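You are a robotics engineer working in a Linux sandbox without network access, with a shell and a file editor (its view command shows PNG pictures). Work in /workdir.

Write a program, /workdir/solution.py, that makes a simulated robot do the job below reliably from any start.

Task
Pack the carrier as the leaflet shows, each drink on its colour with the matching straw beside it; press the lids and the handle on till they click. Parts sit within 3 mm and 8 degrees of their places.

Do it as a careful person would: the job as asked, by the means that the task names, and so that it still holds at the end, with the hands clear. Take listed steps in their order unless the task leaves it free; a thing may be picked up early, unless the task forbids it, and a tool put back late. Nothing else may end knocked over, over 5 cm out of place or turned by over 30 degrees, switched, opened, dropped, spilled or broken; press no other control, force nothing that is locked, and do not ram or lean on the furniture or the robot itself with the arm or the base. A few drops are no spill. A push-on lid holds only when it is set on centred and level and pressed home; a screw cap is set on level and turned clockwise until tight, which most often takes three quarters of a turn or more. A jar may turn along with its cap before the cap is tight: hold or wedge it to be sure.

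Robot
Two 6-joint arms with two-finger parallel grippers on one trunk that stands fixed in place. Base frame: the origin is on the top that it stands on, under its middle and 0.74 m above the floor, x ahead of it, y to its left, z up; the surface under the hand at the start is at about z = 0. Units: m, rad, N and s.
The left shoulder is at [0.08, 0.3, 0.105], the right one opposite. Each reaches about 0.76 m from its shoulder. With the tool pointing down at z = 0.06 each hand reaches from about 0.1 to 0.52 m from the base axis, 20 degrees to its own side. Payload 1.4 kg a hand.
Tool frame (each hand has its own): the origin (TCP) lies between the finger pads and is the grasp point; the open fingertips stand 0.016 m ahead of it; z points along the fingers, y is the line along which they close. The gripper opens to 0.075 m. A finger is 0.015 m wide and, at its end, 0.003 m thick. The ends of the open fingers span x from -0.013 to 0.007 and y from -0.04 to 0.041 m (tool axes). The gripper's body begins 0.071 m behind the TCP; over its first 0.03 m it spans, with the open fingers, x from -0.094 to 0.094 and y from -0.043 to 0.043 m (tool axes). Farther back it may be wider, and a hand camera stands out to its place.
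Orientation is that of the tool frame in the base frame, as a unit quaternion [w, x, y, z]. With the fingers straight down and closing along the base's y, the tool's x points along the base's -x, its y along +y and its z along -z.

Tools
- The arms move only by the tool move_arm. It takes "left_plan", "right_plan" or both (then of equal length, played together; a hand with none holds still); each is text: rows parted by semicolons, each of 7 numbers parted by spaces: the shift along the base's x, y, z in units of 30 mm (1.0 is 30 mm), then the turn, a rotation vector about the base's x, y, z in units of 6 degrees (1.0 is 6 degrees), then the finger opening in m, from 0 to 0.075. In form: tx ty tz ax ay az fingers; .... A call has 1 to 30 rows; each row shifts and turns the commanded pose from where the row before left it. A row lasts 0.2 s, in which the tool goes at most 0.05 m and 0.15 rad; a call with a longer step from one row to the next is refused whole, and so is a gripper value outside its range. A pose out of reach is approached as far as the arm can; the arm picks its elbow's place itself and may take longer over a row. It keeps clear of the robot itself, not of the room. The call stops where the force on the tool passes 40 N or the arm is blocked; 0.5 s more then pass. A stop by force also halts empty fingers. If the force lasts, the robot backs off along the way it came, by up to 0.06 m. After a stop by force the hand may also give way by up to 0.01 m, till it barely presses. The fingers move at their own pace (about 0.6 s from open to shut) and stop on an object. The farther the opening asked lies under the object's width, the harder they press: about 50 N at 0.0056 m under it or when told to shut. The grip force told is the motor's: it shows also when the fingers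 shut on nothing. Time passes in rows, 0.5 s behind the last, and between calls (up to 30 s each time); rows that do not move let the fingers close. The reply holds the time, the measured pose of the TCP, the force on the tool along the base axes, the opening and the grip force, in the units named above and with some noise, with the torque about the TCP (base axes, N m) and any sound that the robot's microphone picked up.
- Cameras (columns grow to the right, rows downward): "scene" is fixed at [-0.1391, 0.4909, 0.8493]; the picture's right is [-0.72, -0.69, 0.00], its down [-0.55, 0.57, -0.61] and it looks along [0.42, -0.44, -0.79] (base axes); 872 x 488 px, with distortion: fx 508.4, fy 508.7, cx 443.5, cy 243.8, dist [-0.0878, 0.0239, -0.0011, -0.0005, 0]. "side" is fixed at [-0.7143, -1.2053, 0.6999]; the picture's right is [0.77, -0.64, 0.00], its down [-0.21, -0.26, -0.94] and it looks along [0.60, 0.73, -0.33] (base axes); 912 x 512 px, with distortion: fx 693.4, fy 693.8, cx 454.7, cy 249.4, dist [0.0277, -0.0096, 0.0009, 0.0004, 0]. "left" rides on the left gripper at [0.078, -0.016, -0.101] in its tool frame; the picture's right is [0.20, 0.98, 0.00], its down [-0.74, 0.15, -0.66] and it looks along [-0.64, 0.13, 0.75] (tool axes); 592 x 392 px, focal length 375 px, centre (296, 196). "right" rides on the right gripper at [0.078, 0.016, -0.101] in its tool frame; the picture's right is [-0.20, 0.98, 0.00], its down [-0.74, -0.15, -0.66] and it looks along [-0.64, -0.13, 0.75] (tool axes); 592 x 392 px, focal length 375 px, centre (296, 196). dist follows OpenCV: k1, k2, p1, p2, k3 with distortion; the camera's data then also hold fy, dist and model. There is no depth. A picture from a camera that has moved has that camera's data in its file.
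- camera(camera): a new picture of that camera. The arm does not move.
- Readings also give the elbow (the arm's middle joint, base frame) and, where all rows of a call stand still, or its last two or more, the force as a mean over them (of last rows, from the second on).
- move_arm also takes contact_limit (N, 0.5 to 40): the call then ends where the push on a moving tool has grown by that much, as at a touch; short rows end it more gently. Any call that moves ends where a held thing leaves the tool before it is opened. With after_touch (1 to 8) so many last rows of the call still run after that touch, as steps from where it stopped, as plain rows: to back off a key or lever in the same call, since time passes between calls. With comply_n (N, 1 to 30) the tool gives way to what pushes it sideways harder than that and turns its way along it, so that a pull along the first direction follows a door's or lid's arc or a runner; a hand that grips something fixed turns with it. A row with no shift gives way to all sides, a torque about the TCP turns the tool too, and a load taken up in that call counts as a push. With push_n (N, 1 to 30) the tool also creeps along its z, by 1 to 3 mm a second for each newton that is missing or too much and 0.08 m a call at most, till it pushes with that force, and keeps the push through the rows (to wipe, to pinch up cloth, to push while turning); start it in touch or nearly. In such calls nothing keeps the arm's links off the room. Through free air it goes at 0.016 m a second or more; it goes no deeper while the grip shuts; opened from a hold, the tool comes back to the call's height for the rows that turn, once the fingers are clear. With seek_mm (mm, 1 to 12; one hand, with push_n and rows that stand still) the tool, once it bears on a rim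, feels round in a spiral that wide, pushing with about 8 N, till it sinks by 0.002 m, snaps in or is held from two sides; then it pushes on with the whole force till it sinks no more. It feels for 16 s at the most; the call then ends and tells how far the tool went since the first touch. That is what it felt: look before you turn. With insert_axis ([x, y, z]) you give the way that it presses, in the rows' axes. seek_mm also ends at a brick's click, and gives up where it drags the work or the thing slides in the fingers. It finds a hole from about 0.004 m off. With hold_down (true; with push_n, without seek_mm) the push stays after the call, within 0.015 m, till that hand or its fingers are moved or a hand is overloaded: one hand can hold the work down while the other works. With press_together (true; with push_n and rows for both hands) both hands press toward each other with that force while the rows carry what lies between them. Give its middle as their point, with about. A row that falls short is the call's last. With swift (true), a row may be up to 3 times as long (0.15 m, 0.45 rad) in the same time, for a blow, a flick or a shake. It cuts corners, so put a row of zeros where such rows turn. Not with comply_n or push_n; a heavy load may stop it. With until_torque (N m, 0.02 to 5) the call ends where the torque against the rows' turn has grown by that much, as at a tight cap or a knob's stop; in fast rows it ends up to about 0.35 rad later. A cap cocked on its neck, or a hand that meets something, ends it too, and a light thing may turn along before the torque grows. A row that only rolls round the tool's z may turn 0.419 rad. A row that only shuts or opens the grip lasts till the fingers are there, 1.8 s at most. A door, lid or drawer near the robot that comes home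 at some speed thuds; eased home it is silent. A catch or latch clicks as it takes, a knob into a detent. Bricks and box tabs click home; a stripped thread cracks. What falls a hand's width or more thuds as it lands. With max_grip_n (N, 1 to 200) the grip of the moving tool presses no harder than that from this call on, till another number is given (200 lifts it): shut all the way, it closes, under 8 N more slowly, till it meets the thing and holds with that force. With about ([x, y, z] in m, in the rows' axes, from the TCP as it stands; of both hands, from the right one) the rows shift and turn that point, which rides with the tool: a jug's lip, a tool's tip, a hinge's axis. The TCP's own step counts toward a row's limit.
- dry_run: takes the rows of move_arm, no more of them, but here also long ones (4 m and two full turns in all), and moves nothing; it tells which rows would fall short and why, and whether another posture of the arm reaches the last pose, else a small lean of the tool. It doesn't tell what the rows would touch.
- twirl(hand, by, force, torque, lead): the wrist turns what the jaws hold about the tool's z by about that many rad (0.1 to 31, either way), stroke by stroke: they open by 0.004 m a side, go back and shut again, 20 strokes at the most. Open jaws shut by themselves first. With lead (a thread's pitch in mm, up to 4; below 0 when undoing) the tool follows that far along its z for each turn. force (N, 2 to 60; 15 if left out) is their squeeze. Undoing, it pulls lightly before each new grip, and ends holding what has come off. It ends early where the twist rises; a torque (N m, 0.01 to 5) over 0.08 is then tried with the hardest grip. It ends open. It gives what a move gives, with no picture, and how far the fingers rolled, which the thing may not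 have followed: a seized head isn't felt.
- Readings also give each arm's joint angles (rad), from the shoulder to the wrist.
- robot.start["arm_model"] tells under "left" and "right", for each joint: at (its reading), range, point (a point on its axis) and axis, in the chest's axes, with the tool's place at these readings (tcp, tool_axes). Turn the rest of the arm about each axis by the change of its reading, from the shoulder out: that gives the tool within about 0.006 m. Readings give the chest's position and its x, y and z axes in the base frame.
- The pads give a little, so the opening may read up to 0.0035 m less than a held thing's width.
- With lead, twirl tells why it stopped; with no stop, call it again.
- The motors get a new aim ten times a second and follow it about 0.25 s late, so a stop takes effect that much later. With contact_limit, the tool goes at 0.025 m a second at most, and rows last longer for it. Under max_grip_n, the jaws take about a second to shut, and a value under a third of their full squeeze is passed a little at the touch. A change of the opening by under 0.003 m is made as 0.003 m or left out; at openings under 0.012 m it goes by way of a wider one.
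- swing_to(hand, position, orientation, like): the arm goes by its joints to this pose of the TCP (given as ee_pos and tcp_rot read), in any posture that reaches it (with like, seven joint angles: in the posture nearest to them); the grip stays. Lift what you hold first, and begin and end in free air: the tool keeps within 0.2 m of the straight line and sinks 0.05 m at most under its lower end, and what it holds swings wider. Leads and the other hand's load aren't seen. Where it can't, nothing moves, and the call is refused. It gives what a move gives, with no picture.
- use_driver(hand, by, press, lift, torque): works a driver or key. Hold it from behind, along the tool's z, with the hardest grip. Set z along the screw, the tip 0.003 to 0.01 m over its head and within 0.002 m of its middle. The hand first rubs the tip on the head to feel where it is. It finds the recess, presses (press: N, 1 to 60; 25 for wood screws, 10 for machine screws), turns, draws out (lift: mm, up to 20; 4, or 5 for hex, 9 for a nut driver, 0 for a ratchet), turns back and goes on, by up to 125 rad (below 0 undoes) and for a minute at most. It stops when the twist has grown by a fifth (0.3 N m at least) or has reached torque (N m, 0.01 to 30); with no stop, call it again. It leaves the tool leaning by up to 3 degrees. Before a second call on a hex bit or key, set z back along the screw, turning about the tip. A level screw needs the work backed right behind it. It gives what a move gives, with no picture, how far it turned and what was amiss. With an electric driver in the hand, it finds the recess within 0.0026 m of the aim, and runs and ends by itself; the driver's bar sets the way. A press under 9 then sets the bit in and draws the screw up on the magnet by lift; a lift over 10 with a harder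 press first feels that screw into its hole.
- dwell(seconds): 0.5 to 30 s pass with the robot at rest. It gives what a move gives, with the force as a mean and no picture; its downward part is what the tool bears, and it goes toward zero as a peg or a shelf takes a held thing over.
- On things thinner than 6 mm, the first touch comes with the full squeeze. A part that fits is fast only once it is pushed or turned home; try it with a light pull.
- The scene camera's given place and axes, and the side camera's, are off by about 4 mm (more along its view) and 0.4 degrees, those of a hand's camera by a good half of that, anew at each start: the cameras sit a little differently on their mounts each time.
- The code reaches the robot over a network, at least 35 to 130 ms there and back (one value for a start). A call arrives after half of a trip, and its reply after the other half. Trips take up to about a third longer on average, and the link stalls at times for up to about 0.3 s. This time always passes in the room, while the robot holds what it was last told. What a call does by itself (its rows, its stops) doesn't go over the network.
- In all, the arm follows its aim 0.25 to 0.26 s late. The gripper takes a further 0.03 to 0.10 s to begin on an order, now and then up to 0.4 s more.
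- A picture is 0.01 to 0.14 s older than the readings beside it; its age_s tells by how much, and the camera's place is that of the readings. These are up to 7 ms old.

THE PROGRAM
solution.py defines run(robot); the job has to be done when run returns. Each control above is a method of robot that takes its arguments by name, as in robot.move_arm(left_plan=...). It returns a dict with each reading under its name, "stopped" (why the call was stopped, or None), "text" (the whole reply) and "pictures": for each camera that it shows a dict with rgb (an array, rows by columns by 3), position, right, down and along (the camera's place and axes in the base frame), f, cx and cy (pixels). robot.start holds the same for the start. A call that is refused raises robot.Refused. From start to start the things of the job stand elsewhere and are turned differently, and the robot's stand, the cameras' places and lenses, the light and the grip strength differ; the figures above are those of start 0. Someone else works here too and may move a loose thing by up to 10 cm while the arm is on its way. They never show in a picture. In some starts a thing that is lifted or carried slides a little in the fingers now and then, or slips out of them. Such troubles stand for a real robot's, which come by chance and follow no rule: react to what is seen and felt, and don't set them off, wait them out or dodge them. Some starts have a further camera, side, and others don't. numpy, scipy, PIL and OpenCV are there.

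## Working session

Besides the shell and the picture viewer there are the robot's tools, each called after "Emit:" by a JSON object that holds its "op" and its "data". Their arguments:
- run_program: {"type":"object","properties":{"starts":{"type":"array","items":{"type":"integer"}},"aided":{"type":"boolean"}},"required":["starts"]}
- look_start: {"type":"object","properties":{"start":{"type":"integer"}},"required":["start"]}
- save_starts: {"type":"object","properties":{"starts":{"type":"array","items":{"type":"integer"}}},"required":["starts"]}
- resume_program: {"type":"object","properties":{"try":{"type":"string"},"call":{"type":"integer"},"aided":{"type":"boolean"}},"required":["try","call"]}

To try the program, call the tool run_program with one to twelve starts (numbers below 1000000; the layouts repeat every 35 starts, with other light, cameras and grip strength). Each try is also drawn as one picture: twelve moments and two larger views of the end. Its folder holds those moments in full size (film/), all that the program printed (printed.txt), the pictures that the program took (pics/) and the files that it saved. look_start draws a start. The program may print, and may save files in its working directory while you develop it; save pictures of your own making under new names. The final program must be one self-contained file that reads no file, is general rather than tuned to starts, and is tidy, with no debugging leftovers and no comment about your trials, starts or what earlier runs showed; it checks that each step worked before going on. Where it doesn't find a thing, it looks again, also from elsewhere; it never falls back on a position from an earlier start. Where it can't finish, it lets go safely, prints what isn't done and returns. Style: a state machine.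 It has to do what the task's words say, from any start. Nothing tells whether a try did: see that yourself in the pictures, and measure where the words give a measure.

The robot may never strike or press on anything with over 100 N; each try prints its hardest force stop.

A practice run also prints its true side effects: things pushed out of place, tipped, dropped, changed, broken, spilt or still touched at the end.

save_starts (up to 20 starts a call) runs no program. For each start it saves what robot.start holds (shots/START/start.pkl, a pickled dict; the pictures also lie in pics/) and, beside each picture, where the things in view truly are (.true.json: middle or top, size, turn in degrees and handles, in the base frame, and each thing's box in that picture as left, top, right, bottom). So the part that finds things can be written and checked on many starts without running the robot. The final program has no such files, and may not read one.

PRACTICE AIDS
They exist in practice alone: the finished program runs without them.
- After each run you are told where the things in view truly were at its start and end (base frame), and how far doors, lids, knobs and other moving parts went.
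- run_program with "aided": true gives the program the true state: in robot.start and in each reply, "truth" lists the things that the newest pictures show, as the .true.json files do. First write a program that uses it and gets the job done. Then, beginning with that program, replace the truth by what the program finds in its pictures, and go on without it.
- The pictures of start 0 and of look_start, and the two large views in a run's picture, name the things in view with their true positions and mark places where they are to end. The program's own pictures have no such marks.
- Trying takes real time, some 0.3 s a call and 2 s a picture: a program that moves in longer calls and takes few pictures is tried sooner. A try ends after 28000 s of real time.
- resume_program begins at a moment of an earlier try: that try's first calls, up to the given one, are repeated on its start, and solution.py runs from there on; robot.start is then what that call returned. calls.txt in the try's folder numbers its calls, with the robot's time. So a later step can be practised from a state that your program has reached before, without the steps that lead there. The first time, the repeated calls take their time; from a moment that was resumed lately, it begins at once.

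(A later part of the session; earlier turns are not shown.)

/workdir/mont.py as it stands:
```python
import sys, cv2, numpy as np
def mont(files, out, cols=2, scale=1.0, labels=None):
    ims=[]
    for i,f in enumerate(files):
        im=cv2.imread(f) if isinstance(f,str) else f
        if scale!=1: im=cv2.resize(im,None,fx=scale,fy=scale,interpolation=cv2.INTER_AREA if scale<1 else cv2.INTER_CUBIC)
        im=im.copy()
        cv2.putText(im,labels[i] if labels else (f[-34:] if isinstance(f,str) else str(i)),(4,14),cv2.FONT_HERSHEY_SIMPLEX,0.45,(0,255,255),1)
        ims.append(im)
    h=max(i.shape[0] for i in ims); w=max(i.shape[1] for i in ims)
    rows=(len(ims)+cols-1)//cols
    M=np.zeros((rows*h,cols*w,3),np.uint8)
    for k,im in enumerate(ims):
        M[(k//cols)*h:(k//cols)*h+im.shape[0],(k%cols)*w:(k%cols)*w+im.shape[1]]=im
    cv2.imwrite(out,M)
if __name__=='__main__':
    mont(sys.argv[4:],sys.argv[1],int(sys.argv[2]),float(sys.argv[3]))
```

Emit:
{"op": "run_program", "data": {"starts": [139,140,141,142,143,144,145,146,147,148,149,150], "aided": false}}

```text
start 139: the program ran to its end; ended at 1141 s after 655 calls; force stops 0; side effects: none; picture: runs/034_start139/film.png
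truly, at the start (base frame, m): cup carrier middle [0.319, 0.194, 0.022], turned 175.0 degrees; jelly drink middle [0.203, 0.52, 0.046], turned -109.0 degrees; wide straw middle [0.47, -0.085, 0.078], turned -90.0 degrees; jelly drink middle [0.321, 0.601, 0.046], turned -109.0 degrees; wide straw middle [0.47, 0.005, 0.078], turned -90.0 degrees; jelly drink middle [0.284, 0.492, 0.046], turned -109.0 degrees; wide straw middle [0.47, -0.13, 0.078], turned -90.0 degrees; jelly drink middle [0.241, 0.629, 0.046], turned -109.0 degrees; wide straw middle [0.47, -0.04, 0.078], turned -90.0 degrees; tall ice pack middle [0.411, 0.57, 0.038], turned -109.0 degrees; syrup bottle middle [0.374, 0.461, 0.039], turned -109.0 degrees; drink lid middle [0.265, -0.007, 0.014], turned -90.0 degrees; drink lid middle [0.265, -0.095, 0.014], turned -90.0 degrees; drink lid middle [0.36, -0.007, 0.014], turned -90.0 degrees; drink lid middle [0.36, -0.095, 0.014], turned -90.0 degrees; carrier handle middle [0.38, -0.18, 0.074], turned -90.0 degrees
truly, at the end (base frame, m): cup carrier middle [0.319, 0.194, 0.022], turned 175.0 degrees; jelly drink middle [0.377, 0.147, 0.05], turned 172.0 degrees; wide straw middle [0.424, 0.118, 0.082], turned -50.0 degrees; jelly drink middle [0.254, 0.158, 0.05], turned 173.0 degrees; wide straw middle [0.203, 0.139, 0.082], turned -94.0 degrees; jelly drink middle [0.383, 0.232, 0.05], turned -144.0 degrees; wide straw middle [0.436, 0.25, 0.082], turned -79.0 degrees; jelly drink middle [0.248, 0.242, 0.054], turned 175.0 degrees; wide straw middle [0.213, 0.271, 0.082], turned -65.0 degrees; tall ice pack middle [0.319, 0.195, 0.042], turned 175.0 degrees; syrup bottle middle [0.213, 0.204, 0.043], turned 142.0 degrees; drink lid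 middle [0.377, 0.147, 0.097], turned -79.0 degrees; drink lid middle [0.227, 0.24, 0.096], turned 16.0 degrees; drink lid middle [0.383, 0.232, 0.097], turned -50.0 degrees; drink lid middle [0.254, 0.158, 0.097], turned -140.0 degrees; carrier handle middle [0.319, 0.194, 0.078], turned -5.0 degrees
handle: set down, to be taken up another way
blue drink: no grip reaches both the part and its seat
blue drink: no grip reaches both the part and its seat
blue drink: no grip reaches both the part and its seat
blue drink: no grip reaches both the part and its seat
blue drink: no grip reaches both the part and its seat
blue drink: no grip reaches both the part and its seat
blue drink: no grip reaches both the part and its seat
blue drink: no grip reaches both the part and its seat
blue drink: no grip reaches both the part and its seat
blue drink: no grip reaches both the part and its seat
not done: blue drink
not done: lid of the blue drink

start 140: the program ran to its end; ended at 890 s after 546 calls; force stops 0; side effects: none; picture: runs/034_start140/film.png
truly, at the start (base frame, m): cup carrier middle [0.349, 0.055, 0.022], turned 165.0 degrees; jelly drink middle [0.212, 0.292, 0.046], turned -87.0 degrees; wide straw middle [0.473, -0.284, 0.078], turned -90.0 degrees; jelly drink middle [0.291, 0.411, 0.046], turned -87.0 degrees; wide straw middle [0.472, -0.193, 0.078], turned -90.0 degrees; jelly drink middle [0.297, 0.296, 0.046], turned -87.0 degrees; wide straw middle [0.473, -0.328, 0.078], turned -89.0 degrees; jelly drink middle [0.206, 0.407, 0.046], turned -87.0 degrees; wide straw middle [0.473, -0.239, 0.078], turned -90.0 degrees; tall ice pack middle [0.386, 0.415, 0.038], turned -87.0 degrees; syrup bottle middle [0.391,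 0.3, 0.039], turned -87.0 degrees; drink lid middle [0.267, -0.207, 0.014], turned -90.0 degrees; drink lid middle [0.268, -0.295, 0.014], turned -90.0 degrees; drink lid middle [0.362, -0.206, 0.014], turned -90.0 degrees; drink lid middle [0.362, -0.294, 0.014], turned -90.0 degrees; carrier handle middle [0.383, -0.379, 0.074], turned -90.0 degrees
truly, at the end (base frame, m): cup carrier middle [0.349, 0.055, 0.022], turned 165.0 degrees; jelly drink middle [0.396, -0.002, 0.05], turned -164.0 degrees; wide straw middle [0.439, -0.037, 0.082], turned -61.0 degrees; jelly drink middle [0.279, 0.031, 0.05], turned -178.0 degrees; wide straw middle [0.224, 0.02, 0.082], turned -75.0 degrees; jelly drink middle [0.419, 0.081, 0.05], turned -118.0 degrees; wide straw middle [0.474, 0.089, 0.082], turned -46.0 degrees; jelly drink middle [0.301, 0.114, 0.05], turned -118.0 degrees; wide straw middle [0.26, 0.148, 0.082], turned -46.0 degrees; tall ice pack middle [0.349, 0.056, 0.042], turned 165.0 degrees; syrup bottle middle [0.245, 0.084, 0.043], turned -148.0 degrees; drink lid middle [0.396, -0.002, 0.097], turned -58.0 degrees; drink lid middle [0.301, 0.114, 0.097], turned 44.0 degrees; drink lid middle [0.419, 0.081, 0.097], turned -29.0 degrees; drink lid middle [0.279, 0.031, 0.097], turned -32.0 degrees; carrier handle middle [0.349, 0.055, 0.078], turned -15.0 degrees
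lid of the pink drink: the part isn't where it was

start 141: the program ran to its end; ended at 888 s after 541 calls; force stops 0; side effects: none; picture: runs/034_start141/film.png
truly, at the start (base frame, m): cup carrier middle [0.394, 0.045, 0.022], turned -87.0 degrees; jelly drink middle [0.224, 0.309, 0.046], turned -90.0 degrees; wide straw middle [0.47, -0.285, 0.078], turned -90.0 degrees; jelly drink middle [0.309, 0.424, 0.046], turned -90.0 degrees; wide straw middle [0.47, -0.195, 0.078], turned -90.0 degrees; jelly drink middle [0.309, 0.309, 0.046], turned -90.0 degrees; wide straw middle [0.47, -0.331, 0.078], turned -90.0 degrees; jelly drink middle [0.224, 0.424, 0.046], turned -90.0 degrees; wide straw middle [0.47, -0.24, 0.078], turned -90.0 degrees; tall ice pack middle [0.404, 0.424, 0.038], turned -90.0 degrees; syrup bottle middle [0.404, 0.309, 0.039], turned -90.0 degrees; drink lid middle [0.265, -0.207, 0.014], turned -90.0 degrees; drink lid middle [0.265, -0.295, 0.014], turned -90.0 degrees; drink lid middle [0.36, -0.207, 0.014], turned -90.0 degrees; drink lid middle [0.36, -0.295, 0.014], turned -90.0 degrees; carrier handle middle [0.38, -0.38, 0.074], turned -90.0 degrees
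truly, at the end (base frame, m): cup carrier middle [0.394, 0.045, 0.022], turned -87.0 degrees; jelly drink middle [0.433, 0.109, 0.05], turned -147.0 degrees; wide straw middle [0.455, 0.159, 0.082], turned -28.0 degrees; jelly drink middle [0.439, -0.013, 0.05], turned -162.0 degrees; wide straw middle [0.465, -0.062, 0.082], turned -58.0 degrees; jelly drink middle [0.349, 0.105, 0.05], turned -117.0 degrees; wide straw middle [0.322, 0.153, 0.082], turned 32.0 degrees; jelly drink middle [0.353, -0.016, 0.05], turned -162.0 degrees; wide straw middle [0.333, -0.069, 0.082], turned -43.0 degrees; tall ice pack middle [0.394, 0.046, 0.042], turned -87.0 degrees; syrup bottle middle [0.399, -0.062, 0.043], turned -118.0 degrees; drink lid middle [0.433, 0.109, 0.097], turned -26.0 degrees; drink lid middle [0.349, 0.105, 0.097], turned -12.0 degrees; drink lid middle [0.439, -0.013, 0.097], turned -87.0 degrees; drink lid middle [0.353, -0.016, 0.097], turned -43.0 degrees; carrier handle middle [0.394, 0.045, 0.078], turned -88.0 degrees

start 142: the program ran to its end; ended at 947 s after 557 calls; force stops 0; side effects: none; picture: runs/034_start142/film.png
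truly, at the start (base frame, m): cup carrier middle [0.342, 0.084, 0.022], turned 171.0 degrees; jelly drink middle [0.245, 0.293, 0.046], turned -85.0 degrees; wide straw middle [0.47, -0.285, 0.078], turned -90.0 degrees; jelly drink middle [0.321, 0.415, 0.046], turned -85.0 degrees; wide straw middle [0.47, -0.195, 0.078], turned -90.0 degrees; jelly drink middle [0.33, 0.3, 0.046], turned -85.0 degrees; wide straw middle [0.47, -0.33, 0.078], turned -90.0 degrees; jelly drink middle [0.236, 0.408, 0.046], turned -85.0 degrees; wide straw middle [0.47, -0.24, 0.078], turned -90.0 degrees; tall ice pack middle [0.416, 0.422, 0.038], turned -85.0 degrees; syrup bottle middle [0.425, 0.308, 0.039], turned -85.0 degrees; drink lid middle [0.265, -0.207, 0.014], turned -90.0 degrees; drink lid middle [0.265, -0.295, 0.014], turned -90.0 degrees; drink lid middle [0.36, -0.207, 0.014], turned -90.0 degrees; drink lid middle [0.36, -0.295, 0.014], turned -90.0 degrees; carrier handle middle [0.38, -0.38, 0.074], turned -90.0 degrees
truly, at the end (base frame, m): cup carrier middle [0.342, 0.084, 0.022], turned 171.0 degrees; jelly drink middle [0.394, 0.032, 0.05], turned -140.0 degrees; wide straw middle [0.44, 0.001, 0.082], turned -70.0 degrees; jelly drink middle [0.274, 0.051, 0.05], turned -171.0 degrees; wide straw middle [0.222, 0.036, 0.082], turned -69.0 degrees; jelly drink middle [0.408, 0.117, 0.05], turned -111.0 degrees; wide straw middle [0.462, 0.131, 0.082], turned -114.0 degrees; jelly drink middle [0.288, 0.137, 0.05], turned -140.0 degrees; wide straw middle [0.243, 0.167, 0.082], turned -39.0 degrees; tall ice pack middle [0.341, 0.085, 0.042], turned 171.0 degrees; syrup bottle middle [0.237, 0.101, 0.043], turned 175.0 degrees; drink lid middle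 [0.394, 0.032, 0.097], turned -39.0 degrees; drink lid middle [0.288, 0.137, 0.097], turned -85.0 degrees; drink lid middle [0.408, 0.117, 0.097], turned -54.0 degrees; drink lid middle [0.274, 0.051, 0.097], turned -26.0 degrees; carrier handle middle [0.342, 0.084, 0.078], turned -10.0 degrees

start 143: the program ran to its end; ended at 910 s after 560 calls; force stops 0; side effects: none; picture: runs/034_start143/film.png
truly, at the start (base frame, m): cup carrier middle [0.355, 0.246, 0.022], turned -165.0 degrees; jelly drink middle [0.24, 0.5, 0.046], turned -78.0 degrees; wide straw middle [0.47, -0.085, 0.078], turned -90.0 degrees; jelly drink middle [0.299, 0.631, 0.046], turned -78.0 degrees; wide straw middle [0.47, 0.005, 0.078], turned -90.0 degrees; jelly drink middle [0.323, 0.518, 0.046], turned -78.0 degrees; wide straw middle [0.47, -0.13, 0.078], turned -90.0 degrees; jelly drink middle [0.216, 0.613, 0.046], turned -78.0 degrees; wide straw middle [0.47, -0.04, 0.078], turned -90.0 degrees; tall ice pack middle [0.392, 0.65, 0.038], turned -78.0 degrees; syrup bottle middle [0.416, 0.538, 0.039], turned -78.0 degrees; drink lid middle [0.265, -0.007, 0.014], turned -90.0 degrees; drink lid middle [0.265, -0.095, 0.014], turned -90.0 degrees; drink lid middle [0.36, -0.007, 0.014], turned -90.0 degrees; drink lid middle [0.36, -0.095, 0.014], turned -90.0 degrees; carrier handle middle [0.38, -0.18, 0.074], turned -90.0 degrees
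truly, at the end (base frame, m): cup carrier middle [0.355, 0.246, 0.022], turned -165.0 degrees; jelly drink middle [0.423, 0.22, 0.05], turned -137.0 degrees; wide straw middle [0.479, 0.21, 0.082], turned -89.0 degrees; jelly drink middle [0.306, 0.188, 0.05], turned -167.0 degrees; wide straw middle [0.265, 0.153, 0.082], turned -60.0 degrees; jelly drink middle [0.402, 0.303, 0.05], turned -122.0 degrees; wide straw middle [0.445, 0.338, 0.082], turned -105.0 degrees; jelly drink middle [0.285, 0.272, 0.05], turned -137.0 degrees; wide straw middle [0.231, 0.281, 0.082], turned -33.0 degrees; tall ice pack middle [0.356, 0.246, 0.042], turned -165.0 degrees; syrup bottle middle [0.252, 0.217, 0.043], turned -153.0 degrees; drink lid middle [0.402, 0.303, 0.097], turned -59.0 degrees; drink lid middle [0.306, 0.188, 0.097], turned -26.0 degrees; drink lid middle [0.423, 0.22, 0.097], turned -46.0 degrees; drink lid middle [0.285, 0.272, 0.097], turned -90.0 degrees; carrier handle middle [0.355, 0.246, 0.078], turned 15.0 degrees
handle: set down, to be taken up another way

start 144: the program ran to its end; ended at 866 s after 555 calls; force stops 0; side effects: none; picture: runs/034_start144/film.png
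truly, at the start (base frame, m): cup carrier middle [0.363, 0.083, 0.022], turned -96.0 degrees; jelly drink middle [0.249, 0.346, 0.046], turned -86.0 degrees; wide straw middle [0.47, -0.235, 0.078], turned -90.0 degrees; jelly drink middle [0.325, 0.466, 0.046], turned -86.0 degrees; wide straw middle [0.47, -0.145, 0.078], turned -90.0 degrees; jelly drink middle [0.333, 0.352, 0.046], turned -86.0 degrees; wide straw middle [0.47, -0.28, 0.078], turned -90.0 degrees; jelly drink middle [0.24, 0.46, 0.046], turned -86.0 degrees; wide straw middle [0.47, -0.19, 0.078], turned -90.0 degrees; tall ice pack middle [0.42, 0.473, 0.038], turned -86.0 degrees; syrup bottle middle [0.428, 0.358, 0.039], turned -86.0 degrees; drink lid middle [0.265, -0.157, 0.014], turned -90.0 degrees; drink lid middle [0.265, -0.245, 0.014], turned -90.0 degrees; drink lid middle [0.36, -0.157, 0.014], turned -90.0 degrees; drink lid middle [0.36, -0.245, 0.014], turned -90.0 degrees; carrier handle middle [0.38, -0.33, 0.074], turned -90.0 degrees
truly, at the end (base frame, m): cup carrier middle [0.363, 0.083, 0.022], turned -96.0 degrees; jelly drink middle [0.411, 0.14, 0.05], turned -137.0 degrees; wide straw middle [0.441, 0.186, 0.082], turned -37.0 degrees; jelly drink middle [0.399, 0.018, 0.05], turned -152.0 degrees; wide straw middle [0.418, -0.035, 0.082], turned 54.0 degrees; jelly drink middle [0.326, 0.149, 0.05], turned -135.0 degrees; wide straw middle [0.309, 0.199, 0.082], turned 8.0 degrees; jelly drink middle [0.314, 0.028, 0.05], turned -166.0 degrees; wide straw middle [0.287, -0.022, 0.082], turned -51.0 degrees; tall ice pack middle [0.362, 0.083, 0.042], turned -96.0 degrees; syrup bottle middle [0.352, -0.023, 0.043], turned -152.0 degrees; drink lid middle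 [0.399, 0.018, 0.097], turned -33.0 degrees; drink lid middle [0.314, 0.028, 0.097], turned -51.0 degrees; drink lid middle [0.411, 0.14, 0.097], turned -35.0 degrees; drink lid middle [0.326, 0.149, 0.097], turned -22.0 degrees; carrier handle middle [0.363, 0.083, 0.078], turned -96.0 degrees

start 145: the program ran to its end; ended at 818 s after 505 calls; force stops 0; side effects: none; picture: runs/034_start145/film.png
truly, at the start (base frame, m): cup carrier middle [0.352, 0.197, 0.022], turned -176.0 degrees; jelly drink middle [0.231, 0.453, 0.046], turned -89.0 degrees; wide straw middle [0.47, -0.085, 0.078], turned -90.0 degrees; jelly drink middle [0.314, 0.569, 0.046], turned -89.0 degrees; wide straw middle [0.47, 0.005, 0.078], turned -90.0 degrees; jelly drink middle [0.316, 0.454, 0.046], turned -89.0 degrees; wide straw middle [0.47, -0.13, 0.078], turned -90.0 degrees; jelly drink middle [0.229, 0.568, 0.046], turned -89.0 degrees; wide straw middle [0.47, -0.04, 0.078], turned -90.0 degrees; tall ice pack middle [0.409, 0.571, 0.038], turned -89.0 degrees; syrup bottle middle [0.411, 0.456, 0.039], turned -89.0 degrees; drink lid middle [0.265, -0.007, 0.014], turned -90.0 degrees; drink lid middle [0.265, -0.095, 0.014], turned -90.0 degrees; drink lid middle [0.36, -0.007, 0.014], turned -90.0 degrees; drink lid middle [0.36, -0.095, 0.014], turned -90.0 degrees; carrier handle middle [0.38, -0.18, 0.074], turned -90.0 degrees
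truly, at the end (base frame, m): cup carrier middle [0.352, 0.197, 0.022], turned -176.0 degrees; jelly drink middle [0.415, 0.159, 0.05], turned -145.0 degrees; wide straw middle [0.468, 0.14, 0.082], turned -41.0 degrees; jelly drink middle [0.294, 0.151, 0.05], turned -160.0 degrees; wide straw middle [0.247, 0.123, 0.082], turned -71.0 degrees; jelly drink middle [0.409, 0.245, 0.05], turned -130.0 degrees; wide straw middle [0.459, 0.271, 0.082], turned -26.0 degrees; jelly drink middle [0.288, 0.235, 0.05], turned -160.0 degrees; wide straw middle [0.237, 0.254, 0.082], turned -27.0 degrees; tall ice pack middle [0.352, 0.197, 0.042], turned -176.0 degrees; syrup bottle middle [0.245, 0.19, 0.043], turned -160.0 degrees; drink lid middle [0.409, 0.245, 0.097], turned -43.0 degrees; drink lid middle [0.294, 0.151, 0.097], turned -87.0 degrees; drink lid middle [0.415, 0.159, 0.097], turned -71.0 degrees; drink lid middle [0.288, 0.235, 0.097], turned -117.0 degrees; carrier handle middle [0.352, 0.197, 0.078], turned 4.0 degrees
handle: set down, to be taken up another way

start 146: the program ran to its end; ended at 995 s after 638 calls; force stops 0; side effects: none; picture: runs/034_start146/film.png
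truly, at the start (base frame, m): cup carrier middle [0.352, -0.038, 0.022], turned -93.0 degrees; jelly drink middle [0.23, 0.217, 0.046], turned -94.0 degrees; wide straw middle [0.47, -0.335, 0.078], turned -90.0 degrees; jelly drink middle [0.323, 0.326, 0.046], turned -94.0 degrees; wide straw middle [0.47, -0.245, 0.078], turned -90.0 degrees; jelly drink middle [0.315, 0.211, 0.046], turned -94.0 degrees; wide straw middle [0.47, -0.38, 0.078], turned -90.0 degrees; jelly drink middle [0.238, 0.332, 0.046], turned -94.0 degrees; wide straw middle [0.47, -0.29, 0.078], turned -90.0 degrees; tall ice pack middle [0.418, 0.319, 0.038], turned -94.0 degrees; syrup bottle middle [0.41, 0.204, 0.039], turned -94.0 degrees; drink lid middle [0.265, -0.257, 0.014], turned -90.0 degrees; drink lid middle [0.265, -0.345, 0.014], turned -90.0 degrees; drink lid middle [0.36, -0.257, 0.014], turned -90.0 degrees; drink lid middle [0.36, -0.345, 0.014], turned -90.0 degrees; carrier handle middle [0.38, -0.43, 0.074], turned -90.0 degrees
truly, at the end (base frame, m): cup carrier middle [0.352, -0.038, 0.022], turned -93.0 degrees; jelly drink middle [0.398, 0.021, 0.05], turned -116.0 degrees; wide straw middle [0.425, 0.069, 0.082], turned -48.0 degrees; jelly drink middle [0.391, -0.1, 0.05], turned -142.0 degrees; wide straw middle [0.412, -0.152, 0.082], turned 60.0 degrees; jelly drink middle [0.313, 0.027, 0.05], turned -112.0 degrees; wide straw middle [0.293, 0.077, 0.082], turned -18.0 degrees; jelly drink middle [0.305, -0.095, 0.05], turned 158.0 degrees; wide straw middle [0.28, -0.145, 0.082], turned -32.0 degrees; tall ice pack middle [0.353, -0.038, 0.042], turned -94.0 degrees; syrup bottle middle [0.347, -0.145, 0.043], turned -112.0 degrees; drink lid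 middle [0.313, 0.027, 0.097], turned -21.0 degrees; drink lid middle [0.305, -0.095, 0.097], turned -71.0 degrees; drink lid middle [0.398, 0.021, 0.097], turned -62.0 degrees; drink lid middle [0.391, -0.1, 0.097], turned -79.0 degrees; carrier handle middle [0.352, -0.038, 0.078], turned -93.0 degrees
pink drink: the part has left the fingers
lid of the pink drink: the right arm stopped in row 3 (right hand): the arm was blocked; the commanded pose is now the measured one
lid of the green drink: the part isn't between the fingers
lid of the green drink: the part isn't between the fingers
lid of the green drink: the part isn't between the fingers
lid of the yellow drink: the right arm fell short
lid of the blue drink: the fingers closed to 58 mm
lid of the blue drink: the fingers closed to 58 mm

start 147: the program ran to its end; ended at 817 s after 514 calls; force stops 0; side effects: none; picture: runs/034_start147/film.png
truly, at the start (base frame, m): cup carrier middle [0.335, 0.224, 0.022], turned -85.0 degrees; jelly drink middle [0.251, 0.487, 0.046], turned -86.0 degrees; wide straw middle [0.47, -0.085, 0.078], turned -90.0 degrees; jelly drink middle [0.327, 0.608, 0.046], turned -86.0 degrees; wide straw middle [0.47, 0.005, 0.078], turned -90.0 degrees; jelly drink middle [0.336, 0.494, 0.046], turned -86.0 degrees; wide straw middle [0.47, -0.13, 0.078], turned -90.0 degrees; jelly drink middle [0.242, 0.602, 0.046], turned -86.0 degrees; wide straw middle [0.47, -0.04, 0.078], turned -90.0 degrees; tall ice pack middle [0.422, 0.616, 0.038], turned -86.0 degrees; syrup bottle middle [0.43, 0.501, 0.039], turned -86.0 degrees; drink lid middle [0.265, -0.007, 0.014], turned -90.0 degrees; drink lid middle [0.265, -0.095, 0.014], turned -90.0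 degrees; drink lid middle [0.36, -0.007, 0.014], turned -90.0 degrees; drink lid middle [0.36, -0.095, 0.014], turned -90.0 degrees; carrier handle middle [0.38, -0.18, 0.074], turned -90.0 degrees
truly, at the end (base frame, m): cup carrier middle [0.335, 0.223, 0.022], turned -85.0 degrees; jelly drink middle [0.372, 0.288, 0.05], turned -110.0 degrees; wide straw middle [0.392, 0.34, 0.082], turned -85.0 degrees; jelly drink middle [0.382, 0.166, 0.05], turned -156.0 degrees; wide straw middle [0.41, 0.118, 0.082], turned -55.0 degrees; jelly drink middle [0.287, 0.28, 0.05], turned -127.0 degrees; wide straw middle [0.261, 0.329, 0.082], turned -10.0 degrees; jelly drink middle [0.296, 0.159, 0.05], turned -170.0 degrees; wide straw middle [0.278, 0.107, 0.082], turned -55.0 degrees; tall ice pack middle [0.335, 0.223, 0.042], turned -85.0 degrees; syrup bottle middle [0.343, 0.118, 0.043], turned -96.0 degrees; drink lid middle [0.372, 0.288, 0.097], turned -9.0 degrees; drink lid middle [0.296, 0.159, 0.097], turned -11.0 degrees; drink lid middle [0.382, 0.166, 0.097], turned -25.0 degrees; drink lid middle [0.287, 0.28, 0.097], turned -71.0 degrees; carrier handle middle [0.335, 0.223, 0.078], turned -85.0 degrees
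handle: set down, to be taken up another way

start 148: the program ran to its end; ended at 744 s after 480 calls; force stops 0; side effects: none; picture: runs/034_start148/film.png
truly, at the start (base frame, m): cup carrier middle [0.356, -0.001, 0.022], turned -92.0 degrees; jelly drink middle [0.251, 0.27, 0.046], turned -93.0 degrees; wide straw middle [0.47, -0.285, 0.078], turned -90.0 degrees; jelly drink middle [0.341, 0.381, 0.046], turned -93.0 degrees; wide straw middle [0.47, -0.195, 0.078], turned -90.0 degrees; jelly drink middle [0.336, 0.266, 0.046], turned -93.0 degrees; wide straw middle [0.47, -0.331, 0.078], turned -90.0 degrees; jelly drink middle [0.257, 0.385, 0.046], turned -93.0 degrees; wide straw middle [0.47, -0.24, 0.078], turned -90.0 degrees; tall ice pack middle [0.436, 0.376, 0.038], turned -93.0 degrees; syrup bottle middle [0.431, 0.261, 0.039], turned -93.0 degrees; drink lid middle [0.265, -0.207, 0.014], turned -90.0 degrees; drink lid middle [0.265, -0.295, 0.014], turned -90.0 degrees; drink lid middle [0.36, -0.207, 0.014], turned -90.0 degrees; drink lid middle [0.36, -0.295, 0.014], turned -90.0 degrees; carrier handle middle [0.38, -0.38, 0.074], turned -90.0 degrees
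truly, at the end (base frame, m): cup carrier middle [0.356, -0.001, 0.022], turned -92.0 degrees; jelly drink middle [0.4, 0.06, 0.05], turned -125.0 degrees; wide straw middle [0.427, 0.108, 0.082], turned -48.0 degrees; jelly drink middle [0.395, -0.063, 0.05], turned -156.0 degrees; wide straw middle [0.418, -0.115, 0.082], turned -63.0 degrees; jelly drink middle [0.315, 0.063, 0.05], turned -125.0 degrees; wide straw middle [0.295, 0.113, 0.082], turned 12.0 degrees; jelly drink middle [0.311, -0.058, 0.05], turned -155.0 degrees; wide straw middle [0.286, -0.109, 0.082], turned -48.0 degrees; tall ice pack middle [0.355, 0.0, 0.042], turned -92.0 degrees; syrup bottle middle [0.351, -0.107, 0.043], turned -140.0 degrees; drink lid middle [0.395, -0.063, 0.097], turned -109.0 degrees; drink lid middle [0.311, -0.058, 0.097], turned -108.0 degrees; drink lid middle [0.4, 0.06, 0.097], turned -49.0 degrees; drink lid middle [0.315, 0.063, 0.097], turned -77.0 degrees; carrier handle middle [0.356, -0.001, 0.078], turned -93.0 degrees

start 149: the program ran to its end; ended at 969 s after 598 calls; force stops 0; side effects: none; picture: runs/034_start149/film.png
truly, at the start (base frame, m): cup carrier middle [0.366, 0.069, 0.022], turned -79.0 degrees; jelly drink middle [0.247, 0.36, 0.046], turned -90.0 degrees; wide straw middle [0.47, -0.235, 0.078], turned -90.0 degrees; jelly drink middle [0.333, 0.475, 0.046], turned -90.0 degrees; wide straw middle [0.47, -0.145, 0.078], turned -90.0 degrees; jelly drink middle [0.332, 0.36, 0.046], turned -90.0 degrees; wide straw middle [0.47, -0.28, 0.078], turned -90.0 degrees; jelly drink middle [0.248, 0.475, 0.046], turned -90.0 degrees; wide straw middle [0.47, -0.19, 0.078], turned -90.0 degrees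; tall ice pack middle [0.428, 0.474, 0.038], turned -90.0 degrees; syrup bottle middle [0.427, 0.359, 0.039], turned -90.0 degrees; drink lid middle [0.265, -0.157, 0.014], turned -90.0 degrees; drink lid middle [0.265, -0.245, 0.014], turned -90.0 degrees; drink lid middle [0.36, -0.157, 0.014], turned -90.0 degrees; drink lid middle [0.36, -0.245, 0.014], turned -90.0 degrees; carrier handle middle [0.38, -0.33, 0.074], turned -90.0 degrees
truly, at the end (base frame, m): cup carrier middle [0.366, 0.069, 0.022], turned -79.0 degrees; jelly drink middle [0.395, 0.138, 0.05], turned -139.0 degrees; wide straw middle [0.41, 0.191, 0.082], turned -19.0 degrees; jelly drink middle [0.418, 0.018, 0.05], turned -154.0 degrees; wide straw middle [0.451, -0.028, 0.082], turned -50.0 degrees; jelly drink middle [0.311, 0.121, 0.05], turned -170.0 degrees; wide straw middle [0.281, 0.166, 0.082], turned 26.0 degrees; jelly drink middle [0.334, 0.002, 0.05], turned 161.0 degrees; wide straw middle [0.322, -0.053, 0.082], turned -49.0 degrees; tall ice pack middle [0.365, 0.068, 0.042], turned -79.0 degrees; syrup bottle middle [0.385, -0.036, 0.043], turned -140.0 degrees; drink lid middle [0.395, 0.138, 0.097], turned -31.0 degrees; drink lid middle [0.311, 0.121, 0.097], turned -20.0 degrees; drink lid middle [0.418, 0.018, 0.097], turned -95.0 degrees; drink lid middle [0.334, 0.002, 0.097], turned -79.0 degrees; carrier handle middle [0.366, 0.069, 0.078], turned -79.0 degrees

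start 150: the program ran to its end; ended at 844 s after 555 calls; force stops 0; side effects: none; picture: runs/034_start150/film.png
truly, at the start (base frame, m): cup carrier middle [0.347, 0.224, 0.022], turned -96.0 degrees; jelly drink middle [0.193, 0.488, 0.046], turned -87.0 degrees; wide straw middle [0.47, -0.085, 0.078], turned -90.0 degrees; jelly drink middle [0.272, 0.608, 0.046], turned -87.0 degrees; wide straw middle [0.47, 0.005, 0.078], turned -90.0 degrees; jelly drink middle [0.278, 0.493, 0.046], turned -87.0 degrees; wide straw middle [0.47, -0.13, 0.078], turned -90.0 degrees; jelly drink middle [0.187, 0.603, 0.046], turned -87.0 degrees; wide straw middle [0.47, -0.04, 0.078], turned -90.0 degrees; tall ice pack middle [0.367, 0.613, 0.038], turned -87.0 degrees; syrup bottle middle [0.373, 0.498, 0.039], turned -87.0 degrees; drink lid middle [0.265, -0.007, 0.014], turned -90.0 degrees; drink lid middle [0.265, -0.095, 0.014], turned -90.0 degrees; drink lid middle [0.36, -0.007, 0.014], turned -90.0 degrees; drink lid middle [0.36, -0.095, 0.014], turned -90.0 degrees; carrier handle middle [0.38, -0.18, 0.074], turned -90.0 degrees
truly, at the end (base frame, m): cup carrier middle [0.347, 0.224, 0.022], turned -96.0 degrees; jelly drink middle [0.394, 0.281, 0.05], turned -123.0 degrees; wide straw middle [0.424, 0.328, 0.082], turned -81.0 degrees; jelly drink middle [0.383, 0.16, 0.05], turned -168.0 degrees; wide straw middle [0.401, 0.106, 0.082], turned -66.0 degrees; jelly drink middle [0.309, 0.288, 0.05], turned -138.0 degrees; wide straw middle [0.293, 0.342, 0.082], turned -6.0 degrees; jelly drink middle [0.297, 0.168, 0.05], turned 177.0 degrees; wide straw middle [0.27, 0.12, 0.082], turned -66.0 degrees; tall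 ice pack middle [0.347, 0.223, 0.042], turned -96.0 degrees; syrup bottle middle [0.336, 0.118, 0.043], turned 57.0 degrees; drink lid middle [0.383, 0.16, 0.097], turned -19.0 degrees; drink lid middle [0.309, 0.288, 0.097], turned -19.0 degrees; drink lid middle [0.394, 0.281, 0.097], turned -38.0 degrees; drink lid middle [0.297, 0.168, 0.097], turned -112.0 degrees; carrier handle middle [0.347, 0.224, 0.078], turned -96.0 degrees
handle: set down, to be taken up another way
```

View /workdir/runs/034_start139/film.png

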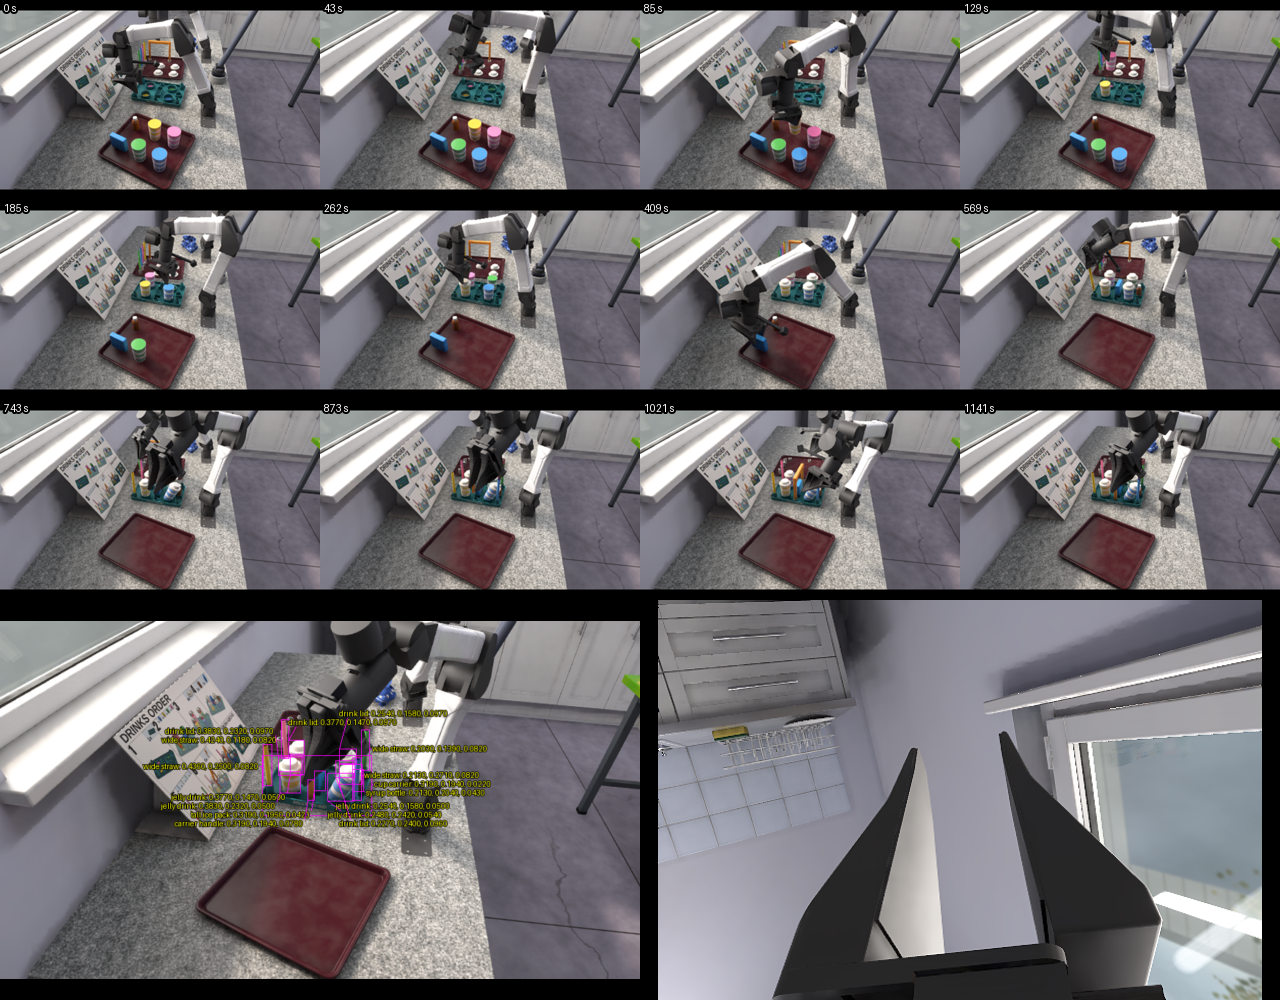

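```bash
cd /workdir && ls runs/034_start139/pics | grep png | tr '\n' ' ' | sed 's/.png//g'; ls runs/034_start139/film
```

```text
000_left 000_right 000_scene 000_side 008_right 011_left 013_right 016_right 018_right 022_right 025_left 028_left 030_left 033_left 041_left 043_left 045_left 053_left 058_left 060_left 065_left 069_left 072_left 075_left 077_left 084_left 089_left 091_left 098_left 102_left 105_left 108_left 110_left 114_left 118_left 120_left 127_left 131_left 134_left 136_left 139_left 144_left 149_left 151_left 158_left 161_left 166_left 168_left 170_left 175_left 180_left 182_left 185_left 195_left 200_left 202_left 204_left 208_left 212_left 214_left 218_left 228_left 232_left 234_left 236_left 241_left 244_left 246_left 250_left 259_left 262_left 264_left 267_left 275_left 277_left 279_left 284_left 292_left 295_left 297_left 300_left 306_left 310_left 312_left 319_left 322_left 326_left 328_left 330_left 335_left 339_left 341_left 349_left 352_left 355_left 357_left 359_left 371_left 375_left 377_left 380_right 391_left 394_right 399_left 401_left 404_right 418_left 421_right 425_left 427_left 430_right 438_left 441_right 446_left 449_left 452_right 457_left 460_left 465_right 467_right 469_right 474_right 478_right 480_right 482_left 494_right 497_right 501_right 503_right 505_right 509_right 514_right 516_right 521_right 524_right 529_right 531_right 533_right 538_right 542_right 544_right 549_right 552_right 556_right 558_right 560_right 565_right 571_right 573_right 575_left 585_right 587_right 590_right 596_left 598_left 607_left 609_left 611_left 613_right 615_right 617_right 619_right 621_right 625_right 627_right 630_left 633_left 635_left 637_right 639_right 641_left 643_right 645_left 647_left 651_right 653_right 655_left 657_right 659_left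 661_right 663_right 665_right 667_left 669_right 671_right 673_left 675_right 677_left 679_right 681_right 684_left 686_right 688_left 690_right 692_right 694_right 696_right 698_left 700_right 702_right 704_right 706_left 708_right 00_0s.png
01_43s.png
02_85s.png
03_129s.png
04_185s.png
05_262s.png
06_409s.png
07_569s.png
08_743s.png
09_873s.png
10_1021s.png
11_1141s.png
```

```bash
cd /workdir && P=runs/034_start139/pics; python mont.py view/m139.png 4 0.62 $(for n in 371 375 377 380 391 394 399 401 404 418 421 425 427 430 438 441 446 449 452 457 460 465 467 469; do ls $P/${n}_*.png; done); awk '$2>520 && $2<760' runs/034_start139/calls.txt | awk '{printf "%s:%s%s ", $1,$2,($4=="camera"?"c":"")}'
```

```text
331:521.6 332:522.6 333:522.8c 334:524.8 335:525.0c 336:531.9 337:533.4 338:533.5c 339:540.6 340:542.1 341:542.9 342:543.8 343:544.6 344:545.5 345:546.4 346:547.2 347:549.5 348:549.6c 349:556.0 350:558.7 351:558.8c 352:562.0 353:568.0 354:569.3 355:569.4c 356:572.0 357:572.1c 358:579.2 359:581.3 360:581.4c 361:583.9 362:590.6 363:591.6 364:592.5 365:593.3 366:594.1 367:595.0 368:595.8 369:596.7 370:597.5 371:598.4 372:600.6 373:600.8c 374:603.1 375:609.3 376:609.5c 377:611.9 378:617.8 379:619.2 380:619.3c 381:621.7 382:621.8c 383:627.9 384:630.4 385:630.5c 386:633.2 387:639.2 388:640.1 389:640.9 390:641.8 391:644.2 392:644.3c 393:651.5 394:652.9 395:653.0c 396:654.7 397:661.4 398:662.6 399:663.9 400:664.0c 401:666.6 402:666.7c 403:673.8 404:675.2 405:675.4c 406:682.5 407:683.9 408:686.4 409:690.0 410:690.2c 411:691.3 412:694.6 413:694.7c 414:699.6 415:700.8 416:706.0 417:706.1c 418:708.4 419:708.5c 420:710.8 421:710.9c 422:712.0 423:712.8 424:715.1 425:717.9 426:718.1c 427:721.1 428:724.1 429:726.5 430:726.7c 431:729.0 432:729.1c 433:735.0 434:735.1c 435:740.9 436:741.8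 437:742.6 438:743.5 439:744.3 440:745.1 441:746.0 442:746.9 443:749.4 444:753.6 445:753.8c 446:755.1 447:758.0 448:758.1c 
```

View /workdir/view/m139.png

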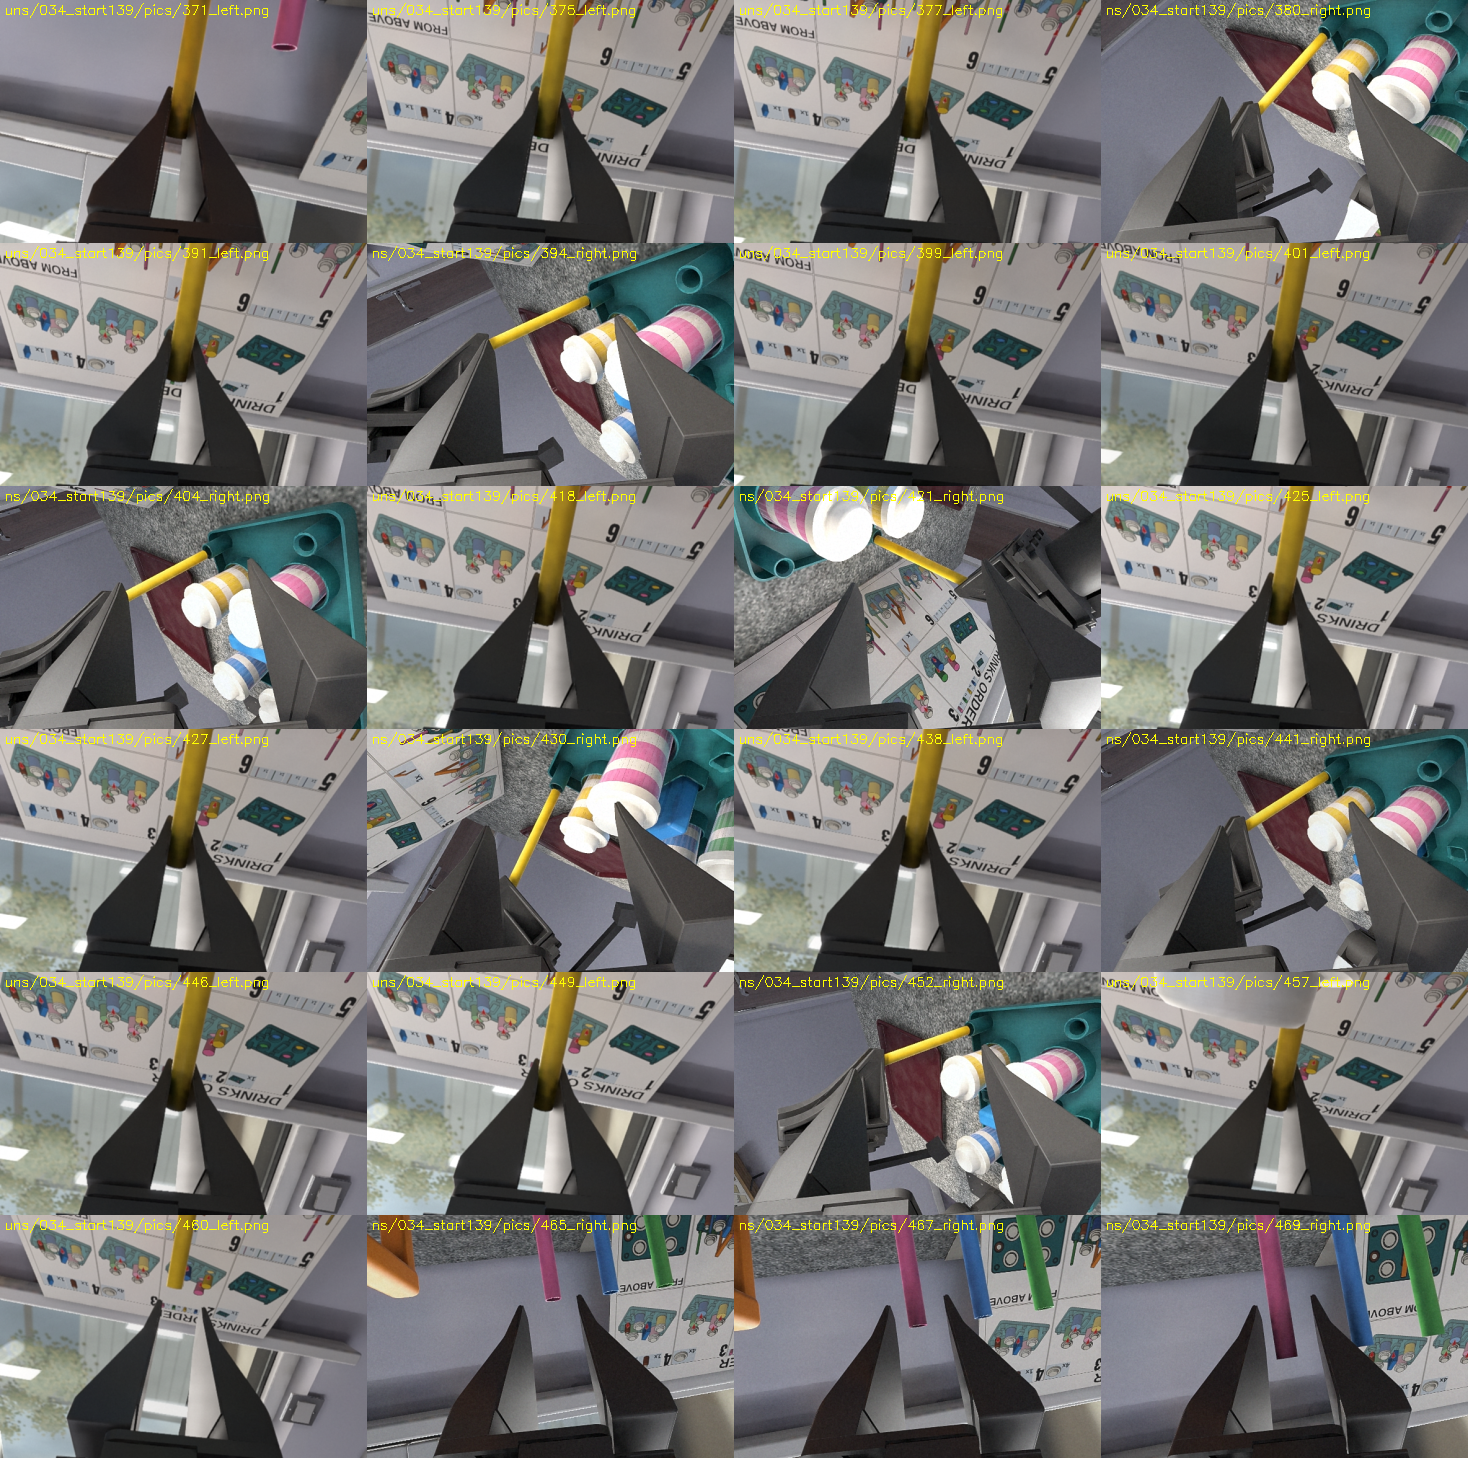

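```bash
cd /workdir && P=runs/034_start139/pics; for n in 375 391 418 438 446 449 457 460; do echo -n "$n "; cat $P/${n}_left.json | tr -d '\n '| cut -c1-150; echo; done; python - <<'EOF'
from mont import *
P='runs/034_start139/pics/'
import glob
F=sorted(glob.glob('runs/034_start139/film/*'))
a=cv2.imread(F[7]);print(a.shape)
mont([P+'441_right.png',P+'452_right.png',P+'457_left.png',P+'482_left.png',cv2.resize(cv2.imread(F[7])[40:240,170:470],(592,392),interpolation=cv2.INTER_CUBIC),cv2.resize(cv2.imread(F[8])[40:240,170:470],(592,392),interpolation=cv2.INTER_CUBIC)],'view/m139b.png',2,1.0)
EOF
```

```text
375 {"position":[0.3089,0.2474,0.1955],"right":[-0.008,0.9801,-0.1987],"down":[-0.0709,0.1978,0.9777],"along":[0.9974,0.022,0.0678],"f":374.8,"cx":296.0,"

391 {"position":[0.3195,0.2464,0.1755],"right":[-0.0002,0.9782,-0.2077],"down":[-0.1159,0.2063,0.9716],"along":[0.9932,0.0243,0.1133],"f":374.8,"cx":296.0

418 {"position":[0.3198,0.2462,0.1644],"right":[0.0176,0.978,-0.2077],"down":[-0.2019,0.2069,0.9573],"along":[0.9793,0.0251,0.2011],"f":374.8,"cx":296.0,"

438 {"position":[0.3238,0.2456,0.155],"right":[0.0335,0.9774,-0.2087],"down":[-0.2759,0.2097,0.938],"along":[0.9606,0.0262,0.2767],"f":374.8,"cx":296.0,"c

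446 {"position":[0.3289,0.2466,0.1718],"right":[0.0322,0.977,-0.2109],"down":[-0.3014,0.2107,0.9299],"along":[0.9529,0.0336,0.3012],"f":374.8,"cx":296.0,"

449 {"position":[0.313,0.2475,0.1512],"right":[0.059,0.9766,-0.207],"down":[-0.3605,0.2142,0.9078],"along":[0.9309,0.0211,0.3648],"f":374.8,"cx":296.0,"cy

457 {"position":[0.3144,0.2477,0.1092],"right":[0.0581,0.9771,-0.2044],"down":[-0.3645,0.2113,0.9069],"along":[0.9294,0.0218,0.3685],"f":374.8,"cx":296.0,

460 {"position":[0.2618,0.2524,0.132],"right":[0.0565,0.9774,-0.2035],"down":[-0.3814,0.2096,0.9003],"along":[0.9227,0.0268,0.3847],"f":374.8,"cx":296.0,"

(400, 640, 3)
```

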